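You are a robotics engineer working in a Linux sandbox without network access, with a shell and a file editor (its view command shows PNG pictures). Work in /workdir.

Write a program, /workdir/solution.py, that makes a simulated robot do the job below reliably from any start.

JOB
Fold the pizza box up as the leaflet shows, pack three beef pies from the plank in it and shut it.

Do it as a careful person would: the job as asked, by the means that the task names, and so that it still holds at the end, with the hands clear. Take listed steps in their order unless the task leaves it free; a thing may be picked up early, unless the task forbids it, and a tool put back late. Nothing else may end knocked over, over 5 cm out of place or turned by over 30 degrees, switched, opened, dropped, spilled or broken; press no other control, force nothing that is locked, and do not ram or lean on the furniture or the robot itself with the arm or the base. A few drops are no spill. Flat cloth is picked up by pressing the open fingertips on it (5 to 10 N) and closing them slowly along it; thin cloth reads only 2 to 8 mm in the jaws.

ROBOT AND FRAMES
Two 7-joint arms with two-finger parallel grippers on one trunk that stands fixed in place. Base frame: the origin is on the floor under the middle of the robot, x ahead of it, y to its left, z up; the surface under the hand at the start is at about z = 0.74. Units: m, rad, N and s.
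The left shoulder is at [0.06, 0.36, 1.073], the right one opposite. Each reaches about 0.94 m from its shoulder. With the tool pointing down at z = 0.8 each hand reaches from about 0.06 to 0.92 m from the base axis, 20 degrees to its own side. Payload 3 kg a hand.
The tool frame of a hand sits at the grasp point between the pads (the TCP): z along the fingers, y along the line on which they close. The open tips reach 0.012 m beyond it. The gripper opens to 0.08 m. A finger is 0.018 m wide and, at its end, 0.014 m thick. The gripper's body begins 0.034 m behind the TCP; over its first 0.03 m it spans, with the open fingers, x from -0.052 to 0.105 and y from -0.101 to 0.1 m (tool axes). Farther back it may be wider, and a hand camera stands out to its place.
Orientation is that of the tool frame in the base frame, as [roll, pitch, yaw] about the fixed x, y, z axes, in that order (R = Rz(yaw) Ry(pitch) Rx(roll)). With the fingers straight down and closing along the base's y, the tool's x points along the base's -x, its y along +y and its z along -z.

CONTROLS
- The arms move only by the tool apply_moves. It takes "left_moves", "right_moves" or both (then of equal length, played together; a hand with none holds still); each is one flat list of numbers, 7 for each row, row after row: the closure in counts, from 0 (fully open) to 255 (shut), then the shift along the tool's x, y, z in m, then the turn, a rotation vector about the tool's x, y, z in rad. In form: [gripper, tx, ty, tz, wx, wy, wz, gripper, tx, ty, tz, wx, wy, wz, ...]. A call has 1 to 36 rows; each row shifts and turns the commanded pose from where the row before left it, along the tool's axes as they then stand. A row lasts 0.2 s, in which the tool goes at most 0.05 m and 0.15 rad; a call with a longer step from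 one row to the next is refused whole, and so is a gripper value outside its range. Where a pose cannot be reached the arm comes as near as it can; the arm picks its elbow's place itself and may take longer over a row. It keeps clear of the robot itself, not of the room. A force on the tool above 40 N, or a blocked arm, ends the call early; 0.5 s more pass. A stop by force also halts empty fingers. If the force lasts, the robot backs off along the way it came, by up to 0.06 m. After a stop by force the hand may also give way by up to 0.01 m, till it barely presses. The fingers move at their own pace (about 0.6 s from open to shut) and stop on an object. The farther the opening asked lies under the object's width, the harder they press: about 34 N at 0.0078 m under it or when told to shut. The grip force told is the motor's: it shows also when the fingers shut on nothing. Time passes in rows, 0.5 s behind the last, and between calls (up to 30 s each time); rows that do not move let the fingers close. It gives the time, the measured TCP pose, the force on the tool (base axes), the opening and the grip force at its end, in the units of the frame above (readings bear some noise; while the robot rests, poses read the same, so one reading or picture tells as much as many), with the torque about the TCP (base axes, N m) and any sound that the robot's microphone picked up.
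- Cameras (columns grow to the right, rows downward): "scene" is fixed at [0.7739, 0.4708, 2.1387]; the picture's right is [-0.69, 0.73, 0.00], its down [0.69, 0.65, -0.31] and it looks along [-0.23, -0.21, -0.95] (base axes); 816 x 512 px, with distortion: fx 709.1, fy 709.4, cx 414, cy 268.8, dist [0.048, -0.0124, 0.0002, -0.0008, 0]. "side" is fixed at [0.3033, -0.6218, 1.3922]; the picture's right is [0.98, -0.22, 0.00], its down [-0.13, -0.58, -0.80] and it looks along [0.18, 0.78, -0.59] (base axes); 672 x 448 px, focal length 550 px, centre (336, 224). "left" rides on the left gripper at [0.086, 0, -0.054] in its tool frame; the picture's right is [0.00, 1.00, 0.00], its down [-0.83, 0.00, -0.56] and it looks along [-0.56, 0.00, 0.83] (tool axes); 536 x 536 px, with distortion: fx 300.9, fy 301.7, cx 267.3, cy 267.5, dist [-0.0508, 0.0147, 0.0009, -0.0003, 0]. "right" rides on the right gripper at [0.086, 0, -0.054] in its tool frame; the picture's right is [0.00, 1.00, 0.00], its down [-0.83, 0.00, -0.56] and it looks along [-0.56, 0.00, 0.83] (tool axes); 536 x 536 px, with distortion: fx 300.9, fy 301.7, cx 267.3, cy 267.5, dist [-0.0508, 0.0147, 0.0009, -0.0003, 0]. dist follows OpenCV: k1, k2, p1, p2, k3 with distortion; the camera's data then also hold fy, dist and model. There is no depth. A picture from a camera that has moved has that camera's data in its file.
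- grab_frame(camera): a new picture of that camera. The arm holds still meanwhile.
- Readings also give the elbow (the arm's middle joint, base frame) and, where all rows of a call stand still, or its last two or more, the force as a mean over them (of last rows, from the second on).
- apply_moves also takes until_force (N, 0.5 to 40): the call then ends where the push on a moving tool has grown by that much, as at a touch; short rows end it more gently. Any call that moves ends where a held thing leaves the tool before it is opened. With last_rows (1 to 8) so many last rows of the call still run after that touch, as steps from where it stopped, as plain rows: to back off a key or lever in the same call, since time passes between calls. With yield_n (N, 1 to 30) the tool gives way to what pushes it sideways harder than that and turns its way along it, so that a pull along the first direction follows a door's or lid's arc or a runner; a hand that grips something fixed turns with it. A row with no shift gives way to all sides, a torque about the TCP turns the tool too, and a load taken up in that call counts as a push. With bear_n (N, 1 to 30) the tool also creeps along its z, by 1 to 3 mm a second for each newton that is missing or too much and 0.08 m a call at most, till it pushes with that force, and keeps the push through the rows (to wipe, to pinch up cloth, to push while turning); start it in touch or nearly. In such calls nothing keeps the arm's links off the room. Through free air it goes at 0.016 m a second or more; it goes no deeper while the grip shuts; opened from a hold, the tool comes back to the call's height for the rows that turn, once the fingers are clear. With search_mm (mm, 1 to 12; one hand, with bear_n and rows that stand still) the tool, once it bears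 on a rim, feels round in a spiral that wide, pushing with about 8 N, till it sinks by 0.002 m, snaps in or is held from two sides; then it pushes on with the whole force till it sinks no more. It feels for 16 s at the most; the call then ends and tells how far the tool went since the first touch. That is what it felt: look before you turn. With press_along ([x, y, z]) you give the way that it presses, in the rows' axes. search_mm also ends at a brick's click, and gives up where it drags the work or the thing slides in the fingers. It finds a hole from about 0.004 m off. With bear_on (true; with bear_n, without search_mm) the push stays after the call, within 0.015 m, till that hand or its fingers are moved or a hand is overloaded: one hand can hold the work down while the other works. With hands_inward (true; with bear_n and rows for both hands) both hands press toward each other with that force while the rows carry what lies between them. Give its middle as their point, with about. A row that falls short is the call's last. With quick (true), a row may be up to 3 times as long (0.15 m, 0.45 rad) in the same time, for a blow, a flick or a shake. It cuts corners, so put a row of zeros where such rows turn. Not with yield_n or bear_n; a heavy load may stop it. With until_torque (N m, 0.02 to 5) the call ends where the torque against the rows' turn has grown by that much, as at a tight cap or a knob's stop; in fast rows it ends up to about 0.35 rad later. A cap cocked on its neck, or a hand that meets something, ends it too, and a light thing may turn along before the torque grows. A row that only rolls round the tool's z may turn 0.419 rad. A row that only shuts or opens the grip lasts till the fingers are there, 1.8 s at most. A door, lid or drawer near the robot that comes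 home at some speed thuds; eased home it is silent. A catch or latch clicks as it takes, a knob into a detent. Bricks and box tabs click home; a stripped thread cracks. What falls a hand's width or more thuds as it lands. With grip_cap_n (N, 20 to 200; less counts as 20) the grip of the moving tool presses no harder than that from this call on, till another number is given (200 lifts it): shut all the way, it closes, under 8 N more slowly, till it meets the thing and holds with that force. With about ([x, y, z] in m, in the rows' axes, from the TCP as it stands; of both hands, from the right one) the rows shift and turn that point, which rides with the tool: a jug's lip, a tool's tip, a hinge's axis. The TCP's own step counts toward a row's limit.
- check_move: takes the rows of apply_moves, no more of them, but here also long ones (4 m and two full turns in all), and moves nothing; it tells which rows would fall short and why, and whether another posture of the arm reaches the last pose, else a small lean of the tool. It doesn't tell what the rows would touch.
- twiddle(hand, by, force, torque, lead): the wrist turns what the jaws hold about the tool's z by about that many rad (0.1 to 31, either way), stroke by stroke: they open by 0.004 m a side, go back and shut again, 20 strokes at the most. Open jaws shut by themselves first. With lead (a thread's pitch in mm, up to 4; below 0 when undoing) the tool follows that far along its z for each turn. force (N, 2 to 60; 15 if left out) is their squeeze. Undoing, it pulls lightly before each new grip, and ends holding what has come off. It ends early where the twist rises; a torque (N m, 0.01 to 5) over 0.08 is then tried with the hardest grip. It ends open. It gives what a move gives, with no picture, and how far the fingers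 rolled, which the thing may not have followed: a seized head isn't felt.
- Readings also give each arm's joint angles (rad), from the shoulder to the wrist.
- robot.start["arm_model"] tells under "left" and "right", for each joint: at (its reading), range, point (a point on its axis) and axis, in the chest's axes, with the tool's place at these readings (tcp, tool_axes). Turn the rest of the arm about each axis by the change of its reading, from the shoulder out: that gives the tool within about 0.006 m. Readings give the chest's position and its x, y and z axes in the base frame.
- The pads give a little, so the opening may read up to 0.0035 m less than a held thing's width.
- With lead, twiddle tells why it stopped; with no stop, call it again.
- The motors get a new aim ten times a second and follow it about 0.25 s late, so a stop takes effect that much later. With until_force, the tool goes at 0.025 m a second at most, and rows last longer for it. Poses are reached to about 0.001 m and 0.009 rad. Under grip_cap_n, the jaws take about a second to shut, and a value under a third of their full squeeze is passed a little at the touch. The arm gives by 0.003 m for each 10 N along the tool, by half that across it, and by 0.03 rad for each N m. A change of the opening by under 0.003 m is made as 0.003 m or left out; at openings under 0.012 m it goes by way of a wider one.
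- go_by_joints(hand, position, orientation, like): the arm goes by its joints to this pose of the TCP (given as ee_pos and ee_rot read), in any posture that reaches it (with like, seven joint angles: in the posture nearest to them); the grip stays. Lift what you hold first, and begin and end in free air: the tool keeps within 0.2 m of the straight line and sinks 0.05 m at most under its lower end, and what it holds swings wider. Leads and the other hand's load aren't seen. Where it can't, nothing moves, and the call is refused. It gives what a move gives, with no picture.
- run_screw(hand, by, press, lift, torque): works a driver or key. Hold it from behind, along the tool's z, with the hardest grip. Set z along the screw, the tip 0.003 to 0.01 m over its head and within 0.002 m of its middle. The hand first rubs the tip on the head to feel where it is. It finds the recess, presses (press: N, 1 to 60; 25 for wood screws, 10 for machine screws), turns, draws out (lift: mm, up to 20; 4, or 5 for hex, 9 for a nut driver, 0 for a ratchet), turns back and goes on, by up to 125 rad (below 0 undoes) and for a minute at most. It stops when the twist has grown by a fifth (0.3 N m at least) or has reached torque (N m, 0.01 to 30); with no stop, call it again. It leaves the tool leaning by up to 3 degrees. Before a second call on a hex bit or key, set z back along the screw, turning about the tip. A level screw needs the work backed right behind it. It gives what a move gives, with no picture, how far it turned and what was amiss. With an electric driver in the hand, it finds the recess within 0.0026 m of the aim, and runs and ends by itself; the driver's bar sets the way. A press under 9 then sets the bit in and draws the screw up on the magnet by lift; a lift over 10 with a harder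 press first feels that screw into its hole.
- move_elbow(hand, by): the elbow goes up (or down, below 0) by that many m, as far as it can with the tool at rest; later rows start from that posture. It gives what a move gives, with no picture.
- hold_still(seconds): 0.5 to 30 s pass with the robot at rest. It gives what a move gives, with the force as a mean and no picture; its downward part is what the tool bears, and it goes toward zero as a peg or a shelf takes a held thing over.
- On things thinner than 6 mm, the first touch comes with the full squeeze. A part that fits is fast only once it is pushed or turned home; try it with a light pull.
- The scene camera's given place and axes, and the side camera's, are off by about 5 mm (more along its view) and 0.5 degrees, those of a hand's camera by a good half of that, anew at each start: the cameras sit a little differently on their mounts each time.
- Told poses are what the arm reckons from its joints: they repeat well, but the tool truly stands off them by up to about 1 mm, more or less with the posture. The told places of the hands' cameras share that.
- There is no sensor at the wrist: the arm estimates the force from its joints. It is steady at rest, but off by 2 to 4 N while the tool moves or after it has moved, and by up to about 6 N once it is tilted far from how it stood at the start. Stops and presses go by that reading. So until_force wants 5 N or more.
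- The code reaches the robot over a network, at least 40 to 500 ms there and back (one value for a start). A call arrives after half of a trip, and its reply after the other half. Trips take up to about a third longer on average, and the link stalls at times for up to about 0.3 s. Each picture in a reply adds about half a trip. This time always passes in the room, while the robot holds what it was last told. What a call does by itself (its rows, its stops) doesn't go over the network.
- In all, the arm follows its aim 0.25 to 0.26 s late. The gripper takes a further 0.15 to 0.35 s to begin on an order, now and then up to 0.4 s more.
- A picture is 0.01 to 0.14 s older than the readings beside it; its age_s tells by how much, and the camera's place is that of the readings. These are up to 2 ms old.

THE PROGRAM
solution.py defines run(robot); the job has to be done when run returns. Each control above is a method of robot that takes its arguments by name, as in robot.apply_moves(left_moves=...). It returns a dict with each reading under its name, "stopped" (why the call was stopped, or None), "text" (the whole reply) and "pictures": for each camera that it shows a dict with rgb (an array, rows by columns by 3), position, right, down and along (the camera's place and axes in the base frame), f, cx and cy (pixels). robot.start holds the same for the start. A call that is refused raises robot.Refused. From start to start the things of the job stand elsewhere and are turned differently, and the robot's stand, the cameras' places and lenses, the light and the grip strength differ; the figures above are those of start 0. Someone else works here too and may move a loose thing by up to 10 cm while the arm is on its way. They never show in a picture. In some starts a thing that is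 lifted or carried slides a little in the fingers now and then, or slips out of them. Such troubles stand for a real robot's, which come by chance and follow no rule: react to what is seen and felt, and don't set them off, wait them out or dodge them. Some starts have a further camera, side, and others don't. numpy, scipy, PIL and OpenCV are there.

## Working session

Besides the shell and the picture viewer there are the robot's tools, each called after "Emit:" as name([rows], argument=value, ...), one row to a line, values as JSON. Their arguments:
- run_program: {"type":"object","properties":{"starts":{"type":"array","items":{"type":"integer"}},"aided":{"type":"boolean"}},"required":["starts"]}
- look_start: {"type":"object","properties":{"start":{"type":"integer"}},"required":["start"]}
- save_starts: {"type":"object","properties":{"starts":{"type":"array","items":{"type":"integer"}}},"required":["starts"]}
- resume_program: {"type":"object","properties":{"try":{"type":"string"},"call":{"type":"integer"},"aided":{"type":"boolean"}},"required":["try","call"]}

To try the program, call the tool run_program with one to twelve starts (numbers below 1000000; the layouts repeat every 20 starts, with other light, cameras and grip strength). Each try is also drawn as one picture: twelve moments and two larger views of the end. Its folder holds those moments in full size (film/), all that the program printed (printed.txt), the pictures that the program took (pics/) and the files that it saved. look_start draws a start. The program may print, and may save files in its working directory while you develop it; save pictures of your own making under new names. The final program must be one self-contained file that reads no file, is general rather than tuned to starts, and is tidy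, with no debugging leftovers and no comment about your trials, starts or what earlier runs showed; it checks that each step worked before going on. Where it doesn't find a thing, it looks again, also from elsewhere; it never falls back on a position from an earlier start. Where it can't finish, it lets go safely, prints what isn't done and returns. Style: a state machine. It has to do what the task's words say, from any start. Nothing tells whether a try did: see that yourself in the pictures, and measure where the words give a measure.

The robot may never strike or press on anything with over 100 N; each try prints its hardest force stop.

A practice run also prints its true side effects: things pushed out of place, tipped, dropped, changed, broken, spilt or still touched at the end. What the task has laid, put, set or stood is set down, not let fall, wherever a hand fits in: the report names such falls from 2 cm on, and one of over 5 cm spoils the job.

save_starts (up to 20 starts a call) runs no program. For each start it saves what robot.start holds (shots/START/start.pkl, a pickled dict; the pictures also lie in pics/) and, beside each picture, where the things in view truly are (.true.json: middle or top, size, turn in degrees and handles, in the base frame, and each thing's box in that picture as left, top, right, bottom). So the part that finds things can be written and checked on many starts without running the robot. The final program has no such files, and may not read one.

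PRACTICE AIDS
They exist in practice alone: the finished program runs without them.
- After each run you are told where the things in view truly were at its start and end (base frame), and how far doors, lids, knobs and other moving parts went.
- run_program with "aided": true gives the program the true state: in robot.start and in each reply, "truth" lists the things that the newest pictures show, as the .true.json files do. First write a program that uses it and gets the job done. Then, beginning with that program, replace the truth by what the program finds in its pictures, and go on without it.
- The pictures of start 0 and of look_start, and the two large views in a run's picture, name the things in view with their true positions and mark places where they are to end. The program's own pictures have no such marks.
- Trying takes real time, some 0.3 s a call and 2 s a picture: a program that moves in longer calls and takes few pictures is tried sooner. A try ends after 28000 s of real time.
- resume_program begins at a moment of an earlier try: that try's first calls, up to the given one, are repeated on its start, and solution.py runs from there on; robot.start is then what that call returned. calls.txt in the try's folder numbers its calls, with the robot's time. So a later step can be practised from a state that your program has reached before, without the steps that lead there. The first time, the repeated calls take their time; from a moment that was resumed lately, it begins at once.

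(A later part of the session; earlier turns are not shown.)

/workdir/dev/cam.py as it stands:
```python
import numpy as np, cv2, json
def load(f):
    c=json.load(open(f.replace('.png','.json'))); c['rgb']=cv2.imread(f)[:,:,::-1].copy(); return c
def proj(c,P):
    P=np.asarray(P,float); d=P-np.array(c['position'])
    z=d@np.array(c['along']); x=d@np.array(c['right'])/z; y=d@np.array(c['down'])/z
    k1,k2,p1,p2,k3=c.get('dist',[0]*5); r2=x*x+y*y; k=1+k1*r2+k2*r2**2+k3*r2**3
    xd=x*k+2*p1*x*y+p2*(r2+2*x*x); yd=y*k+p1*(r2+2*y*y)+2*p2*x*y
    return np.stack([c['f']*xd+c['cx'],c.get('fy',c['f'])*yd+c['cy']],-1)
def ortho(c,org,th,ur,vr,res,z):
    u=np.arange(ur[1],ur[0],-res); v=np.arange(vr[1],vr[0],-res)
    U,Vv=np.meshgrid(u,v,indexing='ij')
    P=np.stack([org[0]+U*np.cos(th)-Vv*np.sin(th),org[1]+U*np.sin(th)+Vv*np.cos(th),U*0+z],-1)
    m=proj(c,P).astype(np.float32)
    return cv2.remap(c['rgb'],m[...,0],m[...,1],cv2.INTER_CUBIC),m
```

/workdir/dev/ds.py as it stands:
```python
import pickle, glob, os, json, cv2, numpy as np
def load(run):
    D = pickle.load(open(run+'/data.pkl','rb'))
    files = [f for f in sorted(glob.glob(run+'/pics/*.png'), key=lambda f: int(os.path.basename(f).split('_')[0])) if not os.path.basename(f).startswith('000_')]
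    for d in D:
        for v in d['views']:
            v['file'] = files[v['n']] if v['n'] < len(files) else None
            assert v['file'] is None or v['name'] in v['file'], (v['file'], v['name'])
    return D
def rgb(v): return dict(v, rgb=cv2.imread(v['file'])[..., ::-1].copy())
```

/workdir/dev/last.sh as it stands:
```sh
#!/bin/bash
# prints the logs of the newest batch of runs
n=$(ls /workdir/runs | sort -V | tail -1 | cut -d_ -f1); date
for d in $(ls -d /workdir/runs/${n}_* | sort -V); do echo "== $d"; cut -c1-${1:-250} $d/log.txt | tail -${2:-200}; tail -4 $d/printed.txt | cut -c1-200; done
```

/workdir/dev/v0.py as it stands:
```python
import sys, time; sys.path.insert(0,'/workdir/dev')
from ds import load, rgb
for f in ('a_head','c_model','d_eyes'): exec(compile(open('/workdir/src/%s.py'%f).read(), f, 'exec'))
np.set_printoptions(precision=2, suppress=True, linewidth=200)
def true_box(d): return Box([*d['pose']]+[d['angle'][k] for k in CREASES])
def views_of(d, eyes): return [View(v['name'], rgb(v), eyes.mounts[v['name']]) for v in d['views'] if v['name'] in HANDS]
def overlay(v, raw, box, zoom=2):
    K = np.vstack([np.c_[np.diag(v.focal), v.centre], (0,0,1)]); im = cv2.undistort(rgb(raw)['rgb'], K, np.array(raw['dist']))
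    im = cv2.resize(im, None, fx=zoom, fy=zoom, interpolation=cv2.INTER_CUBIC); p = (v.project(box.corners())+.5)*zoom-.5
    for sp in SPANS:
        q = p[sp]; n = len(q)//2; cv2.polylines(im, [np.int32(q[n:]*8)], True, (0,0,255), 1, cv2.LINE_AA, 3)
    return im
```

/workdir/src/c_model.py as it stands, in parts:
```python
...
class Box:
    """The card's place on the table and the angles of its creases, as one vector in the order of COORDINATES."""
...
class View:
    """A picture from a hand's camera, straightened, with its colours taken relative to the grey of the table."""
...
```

Emit:
run_program(starts=[8,9,10,11], aided=true)

```text
start 8: the program ran to its end; ended at 363 s after 181 calls; force stops 1, the hardest at 40 N; side effects: none; picture: runs/078_start8/film.png
truly, at the start (base frame, m): pizza box middle [0.439, 0.03, 0.741], turned -164.0 degrees; beef pie middle [0.529, 0.37, 0.766], turned 69.0 degrees; pizza box inside top [0.44, 0.028, 0.743], turned -164.0 degrees; beef pie middle [0.566, 0.279, 0.766], turned 109.0 degrees; beef pie middle [0.472, 0.45, 0.766], turned 29.0 degrees; plank middle [0.524, 0.367, 0.746], turned -151.0 degrees; pizza box back wall middle [0.472, -0.086, 0.741], turned to -0.0 degrees (shut 90.0, open 0.0); pizza box left back ear middle [0.583, -0.054, 0.741], turned to 0.0 degrees (shut 90.0, open 0.0); pizza box inner wall middle [0.391, 0.198, 0.741], turned to 0.0 degrees (shut 90.0, open 0.0); pizza box left side middle [0.55, 0.062, 0.741], turned to 0.0 degrees (shut 90.0, open 0.0); pizza box right back ear middle [0.361, -0.117, 0.741], turned to 0.0 degrees (shut 90.0, open 0.0); pizza box wall top middle [0.399, 0.173, 0.741], turned to -0.0 degrees (shut 90.0, open 0.0);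 pizza box lid middle [0.504, -0.197, 0.741], turned to 0.0 degrees (shut 90.0, open 0.0); pizza box right side middle [0.328, -0.002, 0.741], turned to 0.0 degrees (shut 90.0, open 0.0); pizza box left lid wing middle [0.606, -0.172, 0.741], turned to 0.0 degrees (shut 90.0, open 0.0); pizza box left front ear middle [0.517, 0.179, 0.741], turned to -0.0 degrees (shut 90.0, open 0.0)
truly, at the end (base frame, m): pizza box middle [0.406, -0.047, 0.741], turned 180.0 degrees; beef pie middle [0.529, 0.37, 0.766], turned 69.0 degrees; pizza box inside top [0.406, -0.048, 0.743], turned 180.0 degrees; beef pie middle [0.566, 0.279, 0.766], turned 109.0 degrees; beef pie middle [0.472, 0.45, 0.766], turned 29.0 degrees; pizza box wall top middle [0.407, 0.047, 0.79], turned to 80.6 degrees (shut 90.0, open 0.0); pizza box inner wall middle [0.407, 0.043, 0.767], turned to 98.4 degrees (shut 90.0, open 0.0); pizza box front wall middle [0.407, 0.05, 0.766], turned to 89.5 degrees (shut 90.0, open 0.0); pizza box left front ear middle [0.47, 0.046, 0.766], turned to 89.6 degrees (shut 90.0, open 0.0); pizza box right front ear middle [0.344, 0.047, 0.766], turned to 89.6 degrees (shut 90.0, open 0.0); pizza box lid middle [0.405, -0.283, 0.741], turned to -0.0 degrees (shut 90.0, open 0.0); pizza box right lid wing middle [0.309, -0.286, 0.758], turned to 62.4 degrees (shut 90.0, open 0.0); pizza box left side middle [0.498, -0.047, 0.766], turned to 88.7 degrees (shut 90.0, open 0.0); pizza box right side middle [0.314, -0.046, 0.766], turned to 88.7 degrees (shut 90.0, open 0.0); pizza box left lid wing middle [0.511, -0.287, 0.742], turned to 0.7 degrees (shut 90.0, open 0.0); pizza box back wall middle [0.406, -0.168, 0.742], turned to 0.0 degrees (shut 90.0, open 0.0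)
truly, parts that move: pizza box back wall turns from 90 (shut) to 0 (open) degrees: -0 at the start, -0.6 to 0.3 on the way, 0 at the end; pizza box left back ear turns from 90 (shut) to 0 (open) degrees: 0 at the start, -5.2 to 156.2 on the way, 90 at the end; pizza box inner wall turns from 90 (shut) to 0 (open) degrees: 0 at the start, 0 to 109.3 on the way, 98.4 at the end; pizza box left side turns from 90 (shut) to 0 (open) degrees: 0 at the start, 0 to 137.9 on the way, 88.7 at the end; pizza box right back ear turns from 90 (shut) to 0 (open) degrees: 0 at the start, -3.7 to 157 on the way, 90.4 at the end; pizza box wall top turns from 90 (shut) to 0 (open) degrees: -0 at the start, -0.2 to 89.9 on the way, 80.6 at the end; pizza box lid turns from 90 (shut) to 0 (open) degrees: 0 at the start, -0.7 to 0.4 on the way, -0 at the end; pizza box right side turns from 90 (shut) to 0 (open) degrees: 0 at the start, 0 to 136.9 on the way, 88.7 at the end
While folding the wings: stopped in row 1 (left hand): the arm was blocked (hand on something outside); the commanded pose is now the measured one
While folding the wings: a flap has not come up
While folding the wings: out of reach
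While folding the wings: stopped in row 12 (left hand): the force on the tool passed its limit at 40 N (the readings are from after the stop); the commanded pose is now the measured one
Not finished: folding the wings did not succeed, and the steps after it are not done.

start 9: the program ran to its end; ended at 531 s after 281 calls; force stops 1, the hardest at 40 N; side effects: none; picture: runs/078_start9/film.png
truly, at the start (base frame, m): pizza box middle [0.415, -0.004, 0.741], turned -172.0 degrees; beef pie middle [0.537, 0.335, 0.766], turned 138.0 degrees; pizza box inside top [0.416, -0.006, 0.743], turned -172.0 degrees; beef pie middle [0.635, 0.337, 0.766], turned 178.0 degrees; beef pie middle [0.441, 0.31, 0.766], turned 98.0 degrees; pizza box back wall middle [0.432, -0.124, 0.741], turned to -0.0 degrees (shut 90.0, open 0.0); pizza box left back ear middle [0.546, -0.108, 0.741], turned to 0.0 degrees (shut 90.0, open 0.0); pizza box left side middle [0.53, 0.012, 0.741], turned to 0.0 degrees (shut 90.0, open 0.0); pizza box lid middle [0.448, -0.238, 0.741], turned to 0.0 degrees (shut 90.0, open 0.0); pizza box left lid wing middle [0.553, -0.227, 0.741], turned to 0.0 degrees (shut 90.0, open 0.0); plank middle [0.538, 0.329, 0.746], turned -82.0 degrees; pizza box right back ear middle [0.318, -0.14, 0.741], turned to 0.0 degrees (shut 90.0, open 0.0); pizza box right side middle [0.301, -0.021, 0.741], turned to 0.0 degrees (shut 90.0, open 0.0); pizza box front wall middle [0.399, 0.115, 0.741], turned to -0.0 degrees (shut 90.0, open 0.0); pizza box left front ear middle [0.513, 0.133, 0.741], turned to -0.0 degrees (shut 90.0, open 0.0); pizza box inner wall middle [0.391, 0.169, 0.741], turned to 0.0 degrees (shut 90.0,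 open 0.0)
truly, at the end (base frame, m): pizza box middle [0.445, 0.028, 0.741], turned 179.0 degrees; beef pie middle [0.481, 0.054, 0.757], turned 99.0 degrees; pizza box inside top [0.445, 0.026, 0.743], turned 179.0 degrees; beef pie middle [0.411, 0.055, 0.757], turned 137.0 degrees; beef pie middle [0.445, -0.01, 0.757], turned 87.0 degrees; pizza box lid flap middle [0.446, 0.11, 0.82], turned to 99.5 degrees (shut 90.0, open 0.0); pizza box lid middle [0.445, 0.02, 0.815], turned to 73.6 degrees (shut 90.0, open 0.0); pizza box wall top middle [0.446, 0.122, 0.79], turned to 80.1 degrees (shut 90.0, open 0.0); pizza box right lid wing middle [0.357, 0.029, 0.798], turned to 87.0 degrees (shut 90.0, open 0.0); pizza box inner wall middle [0.446, 0.118, 0.767], turned to 98.9 degrees (shut 90.0, open 0.0); pizza box left lid wing middle [0.533, 0.027, 0.798], turned to 87.0 degrees (shut 90.0, open 0.0); pizza box front wall middle [0.446, 0.125, 0.766], turned to 89.5 degrees (shut 90.0, open 0.0); pizza box right front ear middle [0.384, 0.122, 0.766], turned to 89.6 degrees (shut 90.0, open 0.0); pizza box right side middle [0.353, 0.029, 0.766], turned to 88.8 degrees (shut 90.0, open 0.0); pizza box back wall middle [0.444, -0.068, 0.766], turned to 90.5 degrees (shut 90.0, open 0.0); pizza box left back ear middle [0.509, -0.066, 0.766], turned to 90.6 degrees (shut 90.0, open 0.0)
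truly, parts that move: pizza box back wall turns from 90 (shut) to 0 (open) degrees: -0 at the start, -0.5 to 90.5 on the way, 90.5 at the end; pizza box left back ear turns from 90 (shut) to 0 (open) degrees: 0 at the start, -3.8 to 157.2 on the way, 90.6 at the end; pizza box left side turns from 90 (shut) to 0 (open) degrees: 0 at the start, 0 to 137 on the way, 88.6 at the end; pizza box lid turns from 90 (shut) to 0 (open) degrees: 0 at the start, -1.9 to 73.6 on the way, 73.6 at the end; pizza box left lid wing turns from 90 (shut) to 0 (open) degrees: 0 at the start, 0 to 96.9 on the way, 87 at the end; pizza box right back ear turns from 90 (shut) to 0 (open) degrees: 0 at the start, -3.6 to 158 on the way, 90.8 at the end; pizza box right side turns from 90 (shut) to 0 (open) degrees: 0 at the start, 0 to 136.9 on the way, 88.8 at the end; pizza box front wall turns from 90 (shut) to 0 (open) degrees: -0 at the start, -0.1 to 90.7 on the way, 89.5 at the end
While packing the pies: the fingers did not meet the pie
While packing the pies: the fingers did not meet the pie
While packing the pies: the fingers did not meet the pie
While packing the pies: the fingers did not meet the pie
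While packing the pies: the fingers did not meet the pie
While shutting the lid: stopped in row 5 (left hand): the force on the tool passed its limit at 40 N (the readings are from after the stop) (hand on the other arm); the commanded pose is now the measured one

start 10: the program ran to its end; ended at 405 s after 201 calls; force stops 4, the hardest at 44 N; side effects: none; picture: runs/078_start10/film.png
truly, at the start (base frame, m): pizza box middle [0.606, 0.196, 0.741], turned 171.0 degrees; beef pie middle [0.68, 0.505, 0.766], turned -94.0 degrees; pizza box inside top [0.606, 0.194, 0.743], turned 171.0 degrees; beef pie middle [0.581, 0.499, 0.766], turned -54.0 degrees; beef pie middle [0.484, 0.517, 0.766], turned -14.0 degrees; pizza box right back ear middle [0.474, 0.095, 0.741], turned to 0.0 degrees (shut 90.0, open 0.0); pizza box right lid wing middle [0.465, -0.024, 0.741], turned to 0.0 degrees (shut 90.0, open 0.0); pizza box back wall middle [0.588, 0.077, 0.741], turned to -0.0 degrees (shut 90.0, open 0.0); pizza box lid middle [0.57, -0.037, 0.741], turned to 0.0 degrees (shut 90.0, open 0.0); pizza box right side middle [0.492, 0.214, 0.741], turned to 0.0 degrees (shut 90.0, open 0.0); pizza box left back ear middle [0.702, 0.06, 0.741], turned to 0.0 degrees (shut 90.0, open 0.0); pizza box lid flap middle [0.553, -0.147, 0.741], turned to 0.0 degrees (shut 90.0, open 0.0); pizza box left lid wing middle [0.674, -0.057, 0.741], turned to 0.0 degrees (shut 90.0, open 0.0); plank middle [0.581, 0.505, 0.746], turned 86.0 degrees; pizza box left side middle [0.72, 0.178, 0.741], turned to 0.0 degrees (shut 90.0, open 0.0); pizza box right front ear middle [0.511, 0.335, 0.741], turned to -0.0 degrees (shut 90.0, open 0.0)
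truly, at the end (base frame, m): pizza box middle [0.481, -0.026, 0.742], turned 178.0 degrees; beef pie middle [0.68, 0.505, 0.766], turned -94.0 degrees; pizza box inside top [0.481, -0.028, 0.743], turned 178.0 degrees; beef pie middle [0.581, 0.499, 0.766], turned -54.0 degrees; beef pie middle [0.484, 0.517, 0.766], turned -14.0 degrees; pizza box right back ear middle [0.412, -0.119, 0.767], turned to 86.0 degrees (shut 90.0, open 0.0); pizza box back wall middle [0.476, -0.147, 0.742], turned to -0.8 degrees (shut 90.0, open 0.0); pizza box lid flap middle [0.468, -0.373, 0.742], turned to 0.2 degrees (shut 90.0, open 0.0); pizza box right side middle [0.389, -0.023, 0.766], turned to 88.7 degrees (shut 90.0, open 0.0); pizza box left back ear middle [0.542, -0.121, 0.767], turned to 90.3 degrees (shut 90.0, open 0.0); pizza box left lid wing middle [0.578, -0.269, 0.742], turned to 0.6 degrees (shut 90.0, open 0.0); pizza box right lid wing middle [0.366, -0.262, 0.742], turned to 0.0 degrees (shut 90.0, open 0.0); pizza box lid middle [0.472, -0.262, 0.741], turned to 0.6 degrees (shut 90.0, open 0.0); pizza box left side middle [0.573, -0.029, 0.766], turned to 88.8 degrees (shut 90.0, open 0.0); pizza box right front ear middle [0.421, 0.07, 0.766], turned to 89.6 degrees (shut 90.0, open 0.0); pizza box wall top middle [0.484, 0.068, 0.79], turned to 79.9 degrees (shut 90.0, open 0.0)
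truly, parts that move: pizza box right back ear turns from 90 (shut) to 0 (open) degrees: 0 at the start, 0 to 157.5 on the way, 86 at the end; pizza box right lid wing turns from 90 (shut) to 0 (open) degrees: 0 at the start, -2.9 to 1.1 on the way, 0 at the end; pizza box back wall turns from 90 (shut) to 0 (open) degrees: -0 at the start, -0.8 to 0.2 on the way, -0.8 at the end; pizza box lid turns from 90 (shut) to 0 (open) degrees: 0 at the start, -0.5 to 0.6 on the way, 0.6 at the end; pizza box right side turns from 90 (shut) to 0 (open) degrees: 0 at the start, 0 to 133.5 on the way, 88.7 at the end; pizza box left back ear turns from 90 (shut) to 0 (open) degrees: 0 at the start, -6.6 to 156.9 on the way, 90.3 at the end; pizza box lid flap turns from 90 (shut) to 0 (open) degrees: 0 at the start, 0 to 0.2 on the way, 0.2 at the end; pizza box left lid wing turns from 90 (shut) to 0 (open) degrees: 0 at the start, 0 to 4.3 on the way, 0.6 at the end
While folding the side walls: a flap has not come up
While rolling the front wall over: stopped in row 10 (left hand): the force on the tool passed its limit at 44 N (the readings are from after the stop); the commanded pose is now the measured one
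While folding the wings: a flap has not come up
While folding the wings: a flap has not come up
While folding the wings: stopped in row 3 (right hand): the force on the tool passed its limit at 40 N (the readings are from after the stop); the commanded pose is now the measured one
While letting go: stopped in row 9 (right hand): the force on the tool passed its limit at 40 N (the readings are from after the stop); the commanded pose is now the measured one
While folding the wings: stopped in row 12 (left hand): the force on the tool passed its limit at 40 N (the readings are from after the stop); the commanded pose is now the measured one

start 11: the program ran to its end; ended at 412 s after 203 calls; force stops 1, the hardest at 44 N; side effects: none; picture: runs/078_start11/film.png
truly, at the start (base frame, m): pizza box middle [0.67, 0.062, 0.741], turned 142.0 degrees; beef pie middle [0.676, 0.449, 0.766], turned -50.0 degrees; pizza box inside top [0.669, 0.061, 0.743], turned 142.0 degrees; beef pie middle [0.578, 0.461, 0.766], turned -10.0 degrees; beef pie middle [0.774, 0.46, 0.766], turned -90.0 degrees; pizza box back wall middle [0.597, -0.033, 0.741], turned to -0.0 degrees (shut 90.0, open 0.0); pizza box right back ear middle [0.506, 0.038, 0.741], turned to 0.0 degrees (shut 90.0, open 0.0); pizza box left back ear middle [0.688, -0.103, 0.741], turned to 0.0 degrees (shut 90.0, open 0.0); pizza box lid middle [0.526, -0.124, 0.741], turned to 0.0 degrees (shut 90.0, open 0.0); pizza box right side middle [0.579, 0.133, 0.741], turned to 0.0 degrees (shut 90.0, open 0.0); pizza box left side middle [0.762, -0.008, 0.741], turned to 0.0 degrees (shut 90.0, open 0.0); pizza box right lid wing middle [0.44, -0.062, 0.741], turned to 0.0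 degrees (shut 90.0, open 0.0); pizza box left lid wing middle [0.608, -0.192, 0.741], turned to 0.0 degrees (shut 90.0, open 0.0); pizza box front wall middle [0.744, 0.158, 0.741], turned to -0.0 degrees (shut 90.0, open 0.0); pizza box right front ear middle [0.654, 0.23, 0.741], turned to -0.0 degrees (shut 90.0, open 0.0); pizza box wall top middle [0.761, 0.18, 0.741], turned to -0.0 degrees (shut 90.0, open 0.0)
truly, at the end (base frame, m): pizza box middle [0.561, -0.028, 0.742], turned -179.0 degrees; beef pie middle [0.676, 0.449, 0.766], turned -50.0 degrees; pizza box inside top [0.561, -0.03, 0.743], turned -179.0 degrees; beef pie middle [0.578, 0.461, 0.766], turned -10.0 degrees; beef pie middle [0.774, 0.46, 0.766], turned -90.0 degrees; pizza box right back ear middle [0.497, -0.122, 0.766], turned to 90.8 degrees (shut 90.0, open 0.0); pizza box lid flap middle [0.568, -0.375, 0.742], turned to 0.1 degrees (shut 90.0, open 0.0); pizza box right side middle [0.469, -0.03, 0.766], turned to 88.8 degrees (shut 90.0, open 0.0); pizza box back wall middle [0.563, -0.149, 0.742], turned to -0.0 degrees (shut 90.0, open 0.0); pizza box left lid wing middle [0.671, -0.265, 0.745], turned to 11.9 degrees (shut 90.0, open 0.0); pizza box left back ear middle [0.627, -0.12, 0.766], turned to 88.8 degrees (shut 90.0, open 0.0); pizza box lid middle [0.565, -0.264, 0.741], turned to 0.0 degrees (shut 90.0, open 0.0); pizza box right lid wing middle [0.46, -0.27, 0.742], turned to 1.4 degrees (shut 90.0, open 0.0); pizza box wall top middle [0.559, 0.066, 0.79], turned to 80.5 degrees (shut 90.0, open 0.0); pizza box right front ear middle [0.496, 0.064, 0.766], turned to 89.6 degrees (shut 90.0, open 0.0); pizza box left side middle [0.652, -0.026, 0.766], turned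 to 88.8 degrees (shut 90.0, open 0.0)
truly, parts that move: pizza box back wall turns from 90 (shut) to 0 (open) degrees: -0 at the start, -0.4 to 0.2 on the way, -0 at the end; pizza box right back ear turns from 90 (shut) to 0 (open) degrees: 0 at the start, -1.2 to 158.4 on the way, 90.8 at the end; pizza box left back ear turns from 90 (shut) to 0 (open) degrees: 0 at the start, -4.5 to 155.4 on the way, 88.8 at the end; pizza box lid turns from 90 (shut) to 0 (open) degrees: 0 at the start, -0.6 to 0.2 on the way, 0 at the end; pizza box right side turns from 90 (shut) to 0 (open) degrees: 0 at the start, 0 to 135.2 on the way, 88.8 at the end; pizza box left side turns from 90 (shut) to 0 (open) degrees: 0 at the start, 0 to 137.5 on the way, 88.8 at the end; pizza box right lid wing turns from 90 (shut) to 0 (open) degrees: 0 at the start, 0 to 2.3 on the way, 1.4 at the end; pizza box left lid wing turns from 90 (shut) to 0 (open) degrees: 0 at the start, 0 to 11.9 on the way, 11.9 at the end
While folding the side walls: a flap has not come up
While rolling the front wall over: stopped in row 8 (left hand): the force on the tool passed its limit at 44 N (the readings are from after the stop); the commanded pose is now the measured one
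While folding the wings: out of reach
While folding the wings: out of reach
While folding the wings: out of reach
While folding the wings: out of reach
```

```bash
cd /workdir; dev/last.sh 170
```

```text
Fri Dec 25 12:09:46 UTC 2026
== /workdir/runs/078_start8
calib         t=21 box 439 30 15.8 
find          t=25 box 439 30 15.8 
place         t=27 box 439 30 15.8 
place         t=45 box 435 -22 0.1 
place         t=58 box 435 -39 0.0 
sides         t=93 box 436 -39 0.1 fS=80 nS=81
back_ears     t=133 box 435 -39 0.2 fS=72 fBe=91 nS=75 nBe=89
front_ears    t=172 box 436 -39 0.1 fS=76 fFe=95 nS=77 nFe=96
front         t=206 box 437 -39 0.2 front=36 inner=35
  NOTE t=238 heard: click, click
roll          t=244 box 438 -39 0.3 front=90 top=80 inner=99 fS=89 fFe=90 nS=89 nFe=90
STOP 256 buckle/start_pair l[-135 -240 17] e[0 0 0] F[-1 0 -0] w40 g1 r[134 -240 17] e[0 0 0] F[3 0 0] w40 g0 elb 73 -25 y113 
    stopped in row 1 (left hand): the arm was blocked (hand on something outside); the commanded pose is now the m
  TROUBLE stopped in row 1 (left hand): the arm was blocked (hand on something outside); t
wings         t=265 box 443 -40 0.8 fW=65 nW=20 !TRUE [-0.  -0.1 -0.2] fW=-0 nW=-0
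  TROUBLE a flap has not come up
wings         t=279 box 443 -40 0.9 fW=3 nW=8
STOP 291 buckle/start_pair l[-138 -240 16] e[0 0 0] F[-19 1 -0] w40 g0 r[131 -240 16] e[0 0 0] F[20 -1 -0] w40 g0 elb 44 -4 y99 fW=2 nW=2
     left hand out of reach, approached as far as the arm can: row 1 (row 1: the arm would meet the other arm; short by 0.005 m and 0.0 rad)
  TROUBLE out of reach
wings         t=300 box 444 -41 0.9 fW=5 nW=20
wings         t=332 box 431 -32 8.8 nW=67
wings         t=335 box 431 -32 8.7 
STOP 352 lift_edge/start_pair r[127 -241 34] e[0 0 0] F[0 -0 -1] w20 g0 elb -24 -13 y78 fW=1
    stopped in row 12 (left hand): the force on the tool passed its limit at 40 N (the readings are from after the
  TROUBLE stopped in row 12 (left hand): the force on the tool passed its limit at 40 N (t
wings         t=360 box 406 -47 -0.4 nW=61
wings         t=362 box 406 -47 -0.4 
While folding the wings: a flap has not come up
While folding the wings: out of reach
While folding the wings: stopped in row 12 (left hand): the force on the tool passed its limit at 40 N (the readings are from after the stop); the commanded pose is now the measured one
Not finished: folding the wings did not succeed, and the steps after it are not done.
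== /workdir/runs/078_start9
calib         t=19 box 415 -4 8.0 
find          t=23 box 415 -4 8.0 
place         t=25 box 415 -4 8.0 
place         t=40 box 436 -19 0.0 
sides         t=72 box 436 -20 0.2 fS=81 nS=82
back_ears     t=110 box 436 -20 0.2 fS=72 fBe=91 nS=75 nBe=90
front_ears    t=149 box 436 -20 0.2 fS=76 fFe=95 nS=77 nFe=98
front         t=183 box 438 -20 0.4 front=35 top=6 inner=34
  NOTE t=214 heard: click, click
roll          t=220 box 440 -20 0.2 front=90 top=80 inner=99 fS=89 fFe=90 nS=89 nFe=90
wings         t=245 box 441 -19 -0.0 fW=39 nW=42
flap          t=282 box 443 -20 -0.2 flap=104
lid_off_table t=315 box 445 -21 -0.1 back=13 lid=-4 !TRUE [0.4 0.7 0.2] lid=-2
lid_up        t=348 box 445 -21 -0.0 back=35 lid=7 fW=41
pack          t=368 box 445 -21 0.0  !TRUE [ 0.5  1.  -0.1] flap=100
  TROUBLE the fingers did not meet the pie
pack          t=384 box 445 -21 0.0  !TRUE [ 0.3  1.  -0.1] flap=100
  TROUBLE the fingers did not meet the pie
pack          t=399 box 445 -21 0.0  !TRUE [ 0.2  1.1 -0.1] flap=100
  TROUBLE the fingers did not meet the pie
pack          t=414 box 445 -21 -0.0 
  TROUBLE the fingers did not meet the pie
pack          t=428 box 445 -21 0.0 
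pack          t=446 box 445 -21 0.0 
pack          t=466 box 445 -21 -0.0 
  TROUBLE the fingers did not meet the pie
pack          t=483 box 445 -21 0.0 
pack          t=505 box 445 -21 0.0 
STOP 528 view/look l[-20 91 190] e[0 0 0] F[-0 -1 -1] w80 g0 r[19 -106 207] e[0 0 0] F[-0 0 1] w80 g0 elb 9 -12 y298 
    stopped in row 5 (left hand): the force on the tool passed its limit at 40 N (the readings are from after the 
  TROUBLE stopped in row 5 (left hand): the force on the tool passed its limit at 40 N (th
While packing the pies: the fingers did not meet the pie
While packing the pies: the fingers did not meet the pie
While packing the pies: the fingers did not meet the pie
While shutting the lid: stopped in row 5 (left hand): the force on the tool passed its limit at 40 N (the readings are from after the stop) (hand on the other arm); the commanded pose is now the measu
== /workdir/runs/078_start10
calib         t=20 box 606 195 -8.4 
find          t=24 box 606 196 -8.5 
place         t=48 box 606 196 -8.5 
place         t=72 box 494 -18 0.4 
sides         t=108 box 496 -17 0.9 fS=82 nS=79 nBe=0
back_ears     t=147 box 497 -17 1.0 fS=-1 fBe=90 nS=73 nBe=91 !TRUE [-0.3  0.   0.3] fS=75
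  TROUBLE a flap has not come up
sides         t=177 box 499 -18 0.4 fS=82 nS=79
front_ears    t=217 box 500 -18 0.4 fS=76 fFe=92 nS=76 nFe=96
front         t=250 box 502 -18 0.6 front=32 top=8 inner=35
STOP 269 roll_front/roll l[3 88 64] e[0 0 0] F[-0 1 5] w22 g0 elb 13 -37 y258 top=51 fFe=94 nFe=94
    stopped in row 10 (left hand): the force on the tool passed its limit at 44 N (the readings are from after the
  TROUBLE stopped in row 10 (left hand): the force on the tool passed its limit at 44 N (t
roll          t=279 box 502 -28 0.8 front=54 top=1 inner=55 fS=82 nS=79 !TRUE [-0.2 -0.2  0.4] nFe=87 top=27 inner=34
  NOTE t=307 heard: click, click
roll          t=314 box 503 -27 1.4 front=90 top=80 inner=99 fS=89 nS=89 nFe=90
  TROUBLE a flap has not come up
wings         t=339 box 494 -27 1.1 nW=5
  TROUBLE a flap has not come up
wings         t=362 box 492 -23 -0.1 
STOP 374 buckle/start_pair l[-125 -241 20] e[0 0 0] F[1 1 -2] w40 g0 r[126 -240 13] e[0 0 0] F[0 0 1] w39 g0 elb -145 -6 y38 
    stopped in row 3 (right hand): the force on the tool passed its limit at 40 N (the readings are from after the
  TROUBLE stopped in row 3 (right hand): the force on the tool passed its limit at 40 N (t
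STOP 376 back_out/let_go l[-138 -240 13] e[0 0 0] F[0 2 1] w40 g0 r[138 -240 13] e[0 0 0] F[-1 -1 0] w40 g0 elb -147 -6 y38 nW=-3
    stopped in row 9 (right hand): the force on the tool passed its limit at 40 N (the readings are from after the
wings         t=383 box 485 -25 -2.2 nW=24 !TRUE [ 0.  -0.3  0.5] nW=-1
STOP 399 lift_edge/start_pair r[128 -242 34] e[0 0 0] F[-0 -0 0] w20 g0 elb -25 -8 y85 fW=1
    stopped in row 12 (left hand): the force on the tool passed its limit at 40 N (the readings are from after the
  TROUBLE stopped in row 12 (left hand): the force on the tool passed its limit at 40 N (t
While folding the wings: a flap has not come up
While folding the wings: stopped in row 3 (right hand): the force on the tool passed its limit at 40 N (the readings are from after the stop); the commanded pose is now the measured one
While letting go: stopped in row 9 (right hand): the force on the tool passed its limit at 40 N (the readings are from after the stop); the commanded pose is now the measured one
While folding the wings: stopped in row 12 (left hand): the force on the tool passed its limit at 40 N (the readings are from after the stop); the commanded pose is now the measured one
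== /workdir/runs/078_start11
STOP 18 view/find l[31 87 184] e[0 0 0] F[1 1 0] w80 g0 r[20 -248 190] e[0 0 0] F[0 -1 2] w80 g0 elb -11 -12 y240 
     left hand out of reach, approached as far as the arm can: row 14 (row 14: the arm is stretched; short by 0.005 m and 0.122 rad)
calib         t=18 box 670 63 -37.5 
find          t=21 box 670 63 -37.5 
place         t=57 box 670 64 -37.5 
place         t=86 box 554 -18 0.5 
sides         t=122 box 555 -17 0.7 fS=81 nS=80
back_ears     t=163 box 556 -17 0.8 fS=0 fBe=90 nS=74 nBe=91 !TRUE [-0.7  0.2  0.2] fS=73
  TROUBLE a flap has not come up
sides         t=196 box 558 -16 0.7 fS=82 nS=80
front_ears    t=236 box 558 -16 0.7 fS=76 fFe=93 nS=76 nFe=96
front         t=269 box 560 -18 0.8 front=31 top=5 inner=36
STOP 288 roll_front/roll l[3 92 65] e[0 0 0] F[0 1 5] w22 g0 elb 27 -63 y271 top=60 inner=38 fBe=95 fFe=99 nFe=100
    stopped in row 8 (left hand): the force on the tool passed its limit at 44 N (the readings are from after the 
  TROUBLE stopped in row 8 (left hand): the force on the tool passed its limit at 44 N (th
roll          t=298 box 560 -30 1.3 front=54 top=0 inner=57 fS=82 nS=80 !TRUE [ 0.  -0.3  0.1] top=32 inner=31
  NOTE t=325 heard: click, click
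roll          t=332 box 559 -29 1.5 front=90 top=80 inner=99 fS=89 fFe=90 nS=89 nFe=90
STOP 343 buckle/start_pair l[-137 -241 16] e[0 0 0] F[-19 1 0] w40 g0 r[131 -241 17] e[0 0 0] F[18 -1 1] w40 g0 elb 39 -7 y108 fW=3 nW=2
     left hand out of reach, approached as far as the arm can: row 1 (row 1: the arm would meet the other arm; short by 0.003 m and 0.0 rad)
  TROUBLE out of reach
wings         t=354 box 562 -27 1.3 nW=12 !TRUE [0.2 0.4 0.3] nW=0
STOP 372 rise/start_pair l[-67 -240 56] e[0 0 0] F[2 0 -3] w80 g0 elb -46 -6 y80 
     left hand out of reach, approached as far as the arm can: row 4 (row 4: the arm would meet the other arm; short by 0.014 m and 0.0 rad)
  TROUBLE out of reach
wings         t=378 box 560 -28 1.5 fW=15 nW=3
STOP 388 feel_table/lift_edge l[-148 -224 113] e[0 0 0] F[2 -0 0] w20 g0 elb -28 -99 y106 
     left hand out of reach, approached as far as the arm can: row 1 (row 1: the arm would meet the other arm; short by 0.015 m and 0.017 rad)
  TROUBLE out of reach
wings         t=396 box 561 -28 1.4 nW=7
STOP 407 feel_table/lift_edge l[-149 -222 114] e[0 0 0] F[1 2 -2] w20 g0 elb -30 -95 y106 
     left hand out of reach, approached as far as the arm can: row 1 (row 1: the arm would meet the other arm; short by 0.015 m and 0.017 rad)
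  TROUBLE out of reach
While folding the wings: out of reach
While folding the wings: out of reach
While folding the wings: out of reach
While folding the wings: out of reach
```

```bash
cd /workdir; cat > /tmp/t.py <<'EOF'
exec(open('/workdir/dev/v0.py').read())
ims = []
for run, tag, k, nth in ((10,'back_ears',0,0),(8,'wings',1,0),(10,'wings',1,2)):
    D = load('runs/078_start%d'%run); d = [d for d in D if d['tag']==tag][nth]
    raw = d['views'][k]; v = View(raw['name'], rgb(raw), d['mounts'][raw['name']]); ims.append(overlay(v, raw, Box(d['seen']), 1))
cv2.imwrite('/tmp/m.png', np.hstack(ims)[...,::-1])
EOF
python /tmp/t.py; grep -E "pack|pies" runs/078_start9/trace.txt | grep -E "grip|true" | cut -c1-210 | head -24; grep roll_front runs/078_start1[01]/trace.txt | cut -d: -f2 | cut -c1-190 | sed -n '3,5p;12,14p'; cat dev/maps.py | head -40
```

```text
   pies [441. 310. 766.] [632. 335. 766.] [534. 334. 766.] true [537. 335. 766.] [635. 337. 766.] [441. 310. 766.]
   pies [441. 311. 766.] [535. 335. 766.] [632. 337. 766.] true [537. 335. 766.] [635. 337. 766.] [441. 310. 766.]
358 grip/pack l[-3 332 30] e[0.2 -0.2 -0.3] F[-1 -0 -0] w50 g2 elb 3 19 y341 
358 grip/pack l[-3 332 30] e[0.2 -0.2 -0.3] F[-1 -0 -0] w50 g2 elb 3 19 y341 
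365 grip/pack l[36 24 21] e[0.1 -0.3 -0.2] F[0 1 -0] w63 g0 elb 19 19 y218 
   pies [535. 335. 766.] [632. 337. 766.] true [537. 335. 766.] [635. 337. 766.] [442. 311. 766.]
   pies [537. 336. 766.] [447. 311. 766.] [632. 337. 766.] true [537. 335. 766.] [635. 337. 766.] [442. 311. 766.]
376 grip/pack l[93 357 29] e[0.7 -0 -0.6] F[-0 -1 -1] w50 g1 elb -6 19 y343 
   pies [537. 336. 766.] [447. 311. 766.] [632. 337. 766.] true [537. 336. 766.] [635. 337. 766.] [442. 311. 766.]
   pies [442. 312. 766.] [534. 336. 766.] [631. 335. 766.] true [537. 336. 766.] [635. 337. 766.] [442. 311. 766.]
393 grip/pack l[-3 333 31] e[-0.2 0.3 0.6] F[0 -0 1] w49 g2 elb -1 19 y337 
393 grip/pack l[-3 333 31] e[-0.2 0.3 0.6] F[0 -0 1] w49 g2 elb -1 19 y337 
   pies [442. 312. 766.] [534. 336. 766.] [631. 335. 766.] true [537. 336. 766.] [635. 337. 766.] [441. 312. 766.]
   pies [441. 313. 766.] [534. 336. 766.] [631. 337. 766.] true [537. 336. 766.] [635. 337. 766.] [441. 312. 766.]
408 grip/pack l[-3 334 30] e[-0 0.3 0.3] F[-1 1 1] w50 g0 elb 0 19 y339 
408 grip/pack l[-3 334 30] e[-0 0.3 0.3] F[-1 1 1] w50 g0 elb 0 19 y339 
   pies [441. 313. 766.] [534. 336. 766.] [631. 337. 766.] true [537. 336. 766.] [635. 337. 766.] [441. 313. 766.]
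   pies [441. 314. 766.] [535. 336. 766.] [631. 337. 766.] true [537. 336. 766.] [635. 337. 766.] [441. 313. 766.]
422 grip/pack l[-4 335 30] e[0 -0.4 -0.1] F[-2 -1 -1] w49 g1 elb 1 18 y340 
422 grip/pack l[-4 335 30] e[0 -0.4 -0.1] F[-2 -1 -1] w49 g1 elb 1 18 y340 
   pies [441. 314. 766.] [535. 336. 766.] [631. 337. 766.] true [537. 336. 766.] [635. 337. 766.] [441. 314. 766.]
   pies [441. 314. 766.] [534. 336. 766.] [631. 336. 766.] true [537. 336. 766.] [635. 337. 766.] [441. 314. 766.]
437 grip/pack l[-4 335 30] e[-0.1 0 -0.3] F[-1 -1 -1] w49 g2 elb 1 18 y340 
437 grip/pack l[-4 335 30] e[-0.1 0 -0.3] F[-1 -1 -1] w49 g2 elb 1 18 y340 
259 roll_front/roll r[1 -92 53] e[1.3 0.9 10.3] F[-6 -1 24] w59 g0 elb 2 -37 y321 fS=86 nS=88
260 roll_front/roll l[-1 196 52] e[-1.2 0.8 0.4] F[0 -0 -0] w22 g0 elb 8 -37 y294 
266 roll_front/roll l[1 93 66] e[1 -1.4 4.4] F[0 3 8] w22 g0 elb 12 -37 y259 top=43 inner=51 front=91 fBe=93 fFe=101 nFe=102
299 roll_front/roll l[0 86 24] e[0.2 -0.7 2.7] F[0 -0 7] w24 g4 elb 12 -38 y238 inner=67 front=89 top=94 fFe=90 nFe=90
300 rise/roll_front r[1 -94 109] e[0.6 -0.6 -0.6] F[0 0 0] w62 g0 elb 12 -31 y238 fBe=91
273 roll_front/roll l[-0 215 140] e[-0.3 0.1 -0.5] F[2 1 -2] w23 g0 r[-0 -93 136] e[-0.1 -0.3 -1.5] F[-0 -1 1] w80 g0 elb 14 -48 y325 
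import sys; sys.path.insert(0,'dev')
import json,glob,numpy as np,cv2
from cam import *
from PIL import Image
def truth(s):
    T={}; pies=[]
    for f in glob.glob(f'shots/{s}/pics/*.true.json'):
        for t in json.load(open(f))['things']:
            if t['name']=='beef pie':
                if all(np.linalg.norm(np.array(t['centre'])-p)>.01 for p in pies): pies.append(np.array(t['centre']))
            else: T[t['name']]=t
    return T,pies
if __name__=='__main__':
    ims=[]
    for s in range(20):
        T,pies=truth(s); c=load(glob.glob(f'shots/{s}/pics/*scene.png')[0])
        im,m=ortho(c,(0,0),0,(0.1,1.2),(-0.8,0.8),0.004,0.74); im=np.ascontiguousarray(im)
        P=lambda x,y:(int((0.8-y)/0.004),int((1.2-x)/0.004))
        for x in(.2,.4,.6,.8,1.0): cv2.line(im,P(x,.8),P(x,.77),(255,255,0),1)
        for y in(-.6,-.3,0,.3,.6): cv2.line(im,P(.1,y),P(.13,y),(255,255,0),1)
        b=T['pizza box']; th=np.radians(b['yaw']+180); R=np.array([[np.cos(th),-np.sin(th)],[np.sin(th),np.cos(th)]])
        O=np.array([(139,152),(92,152),(92,199),(-92,199),(-92,152),(-139,152),(-139,-148),(-125,-195),(-125,-305),(-75,-365),(75,-365),(125,-305),(125,-195),(139,-148)])/1000@R.T+b['centre'][:2]
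        cv2.polylines(im,[np.array([P(*p) for p in O])],True,(0,255,0),1)
        for p in pies: cv2.circle(im,P(*p[:2]),7,(255,0,0),1)
        cv2.putText(im,str(s),(4,16),0,.6,(255,255,0),2); ims.append(im)
        L=T.get('box leaflet',{}); pl=T.get('plank',{})
        print(s,b['centre'][:2],round((b['yaw']+360)%360-180),'plank',pl.get('centre',[0,0])[:2],pl.get('yaw'),'leaf',L.get('centre'),L.get('yaw'),L.get('size'),[n for n in T if not n.startswith(('pizza','plank','box leaf'))])
    Image.fromarray(np.vstack([np.hstack(ims[i:i+4]) for i in range(0,20,4)])).save('pics/maps.png')
```

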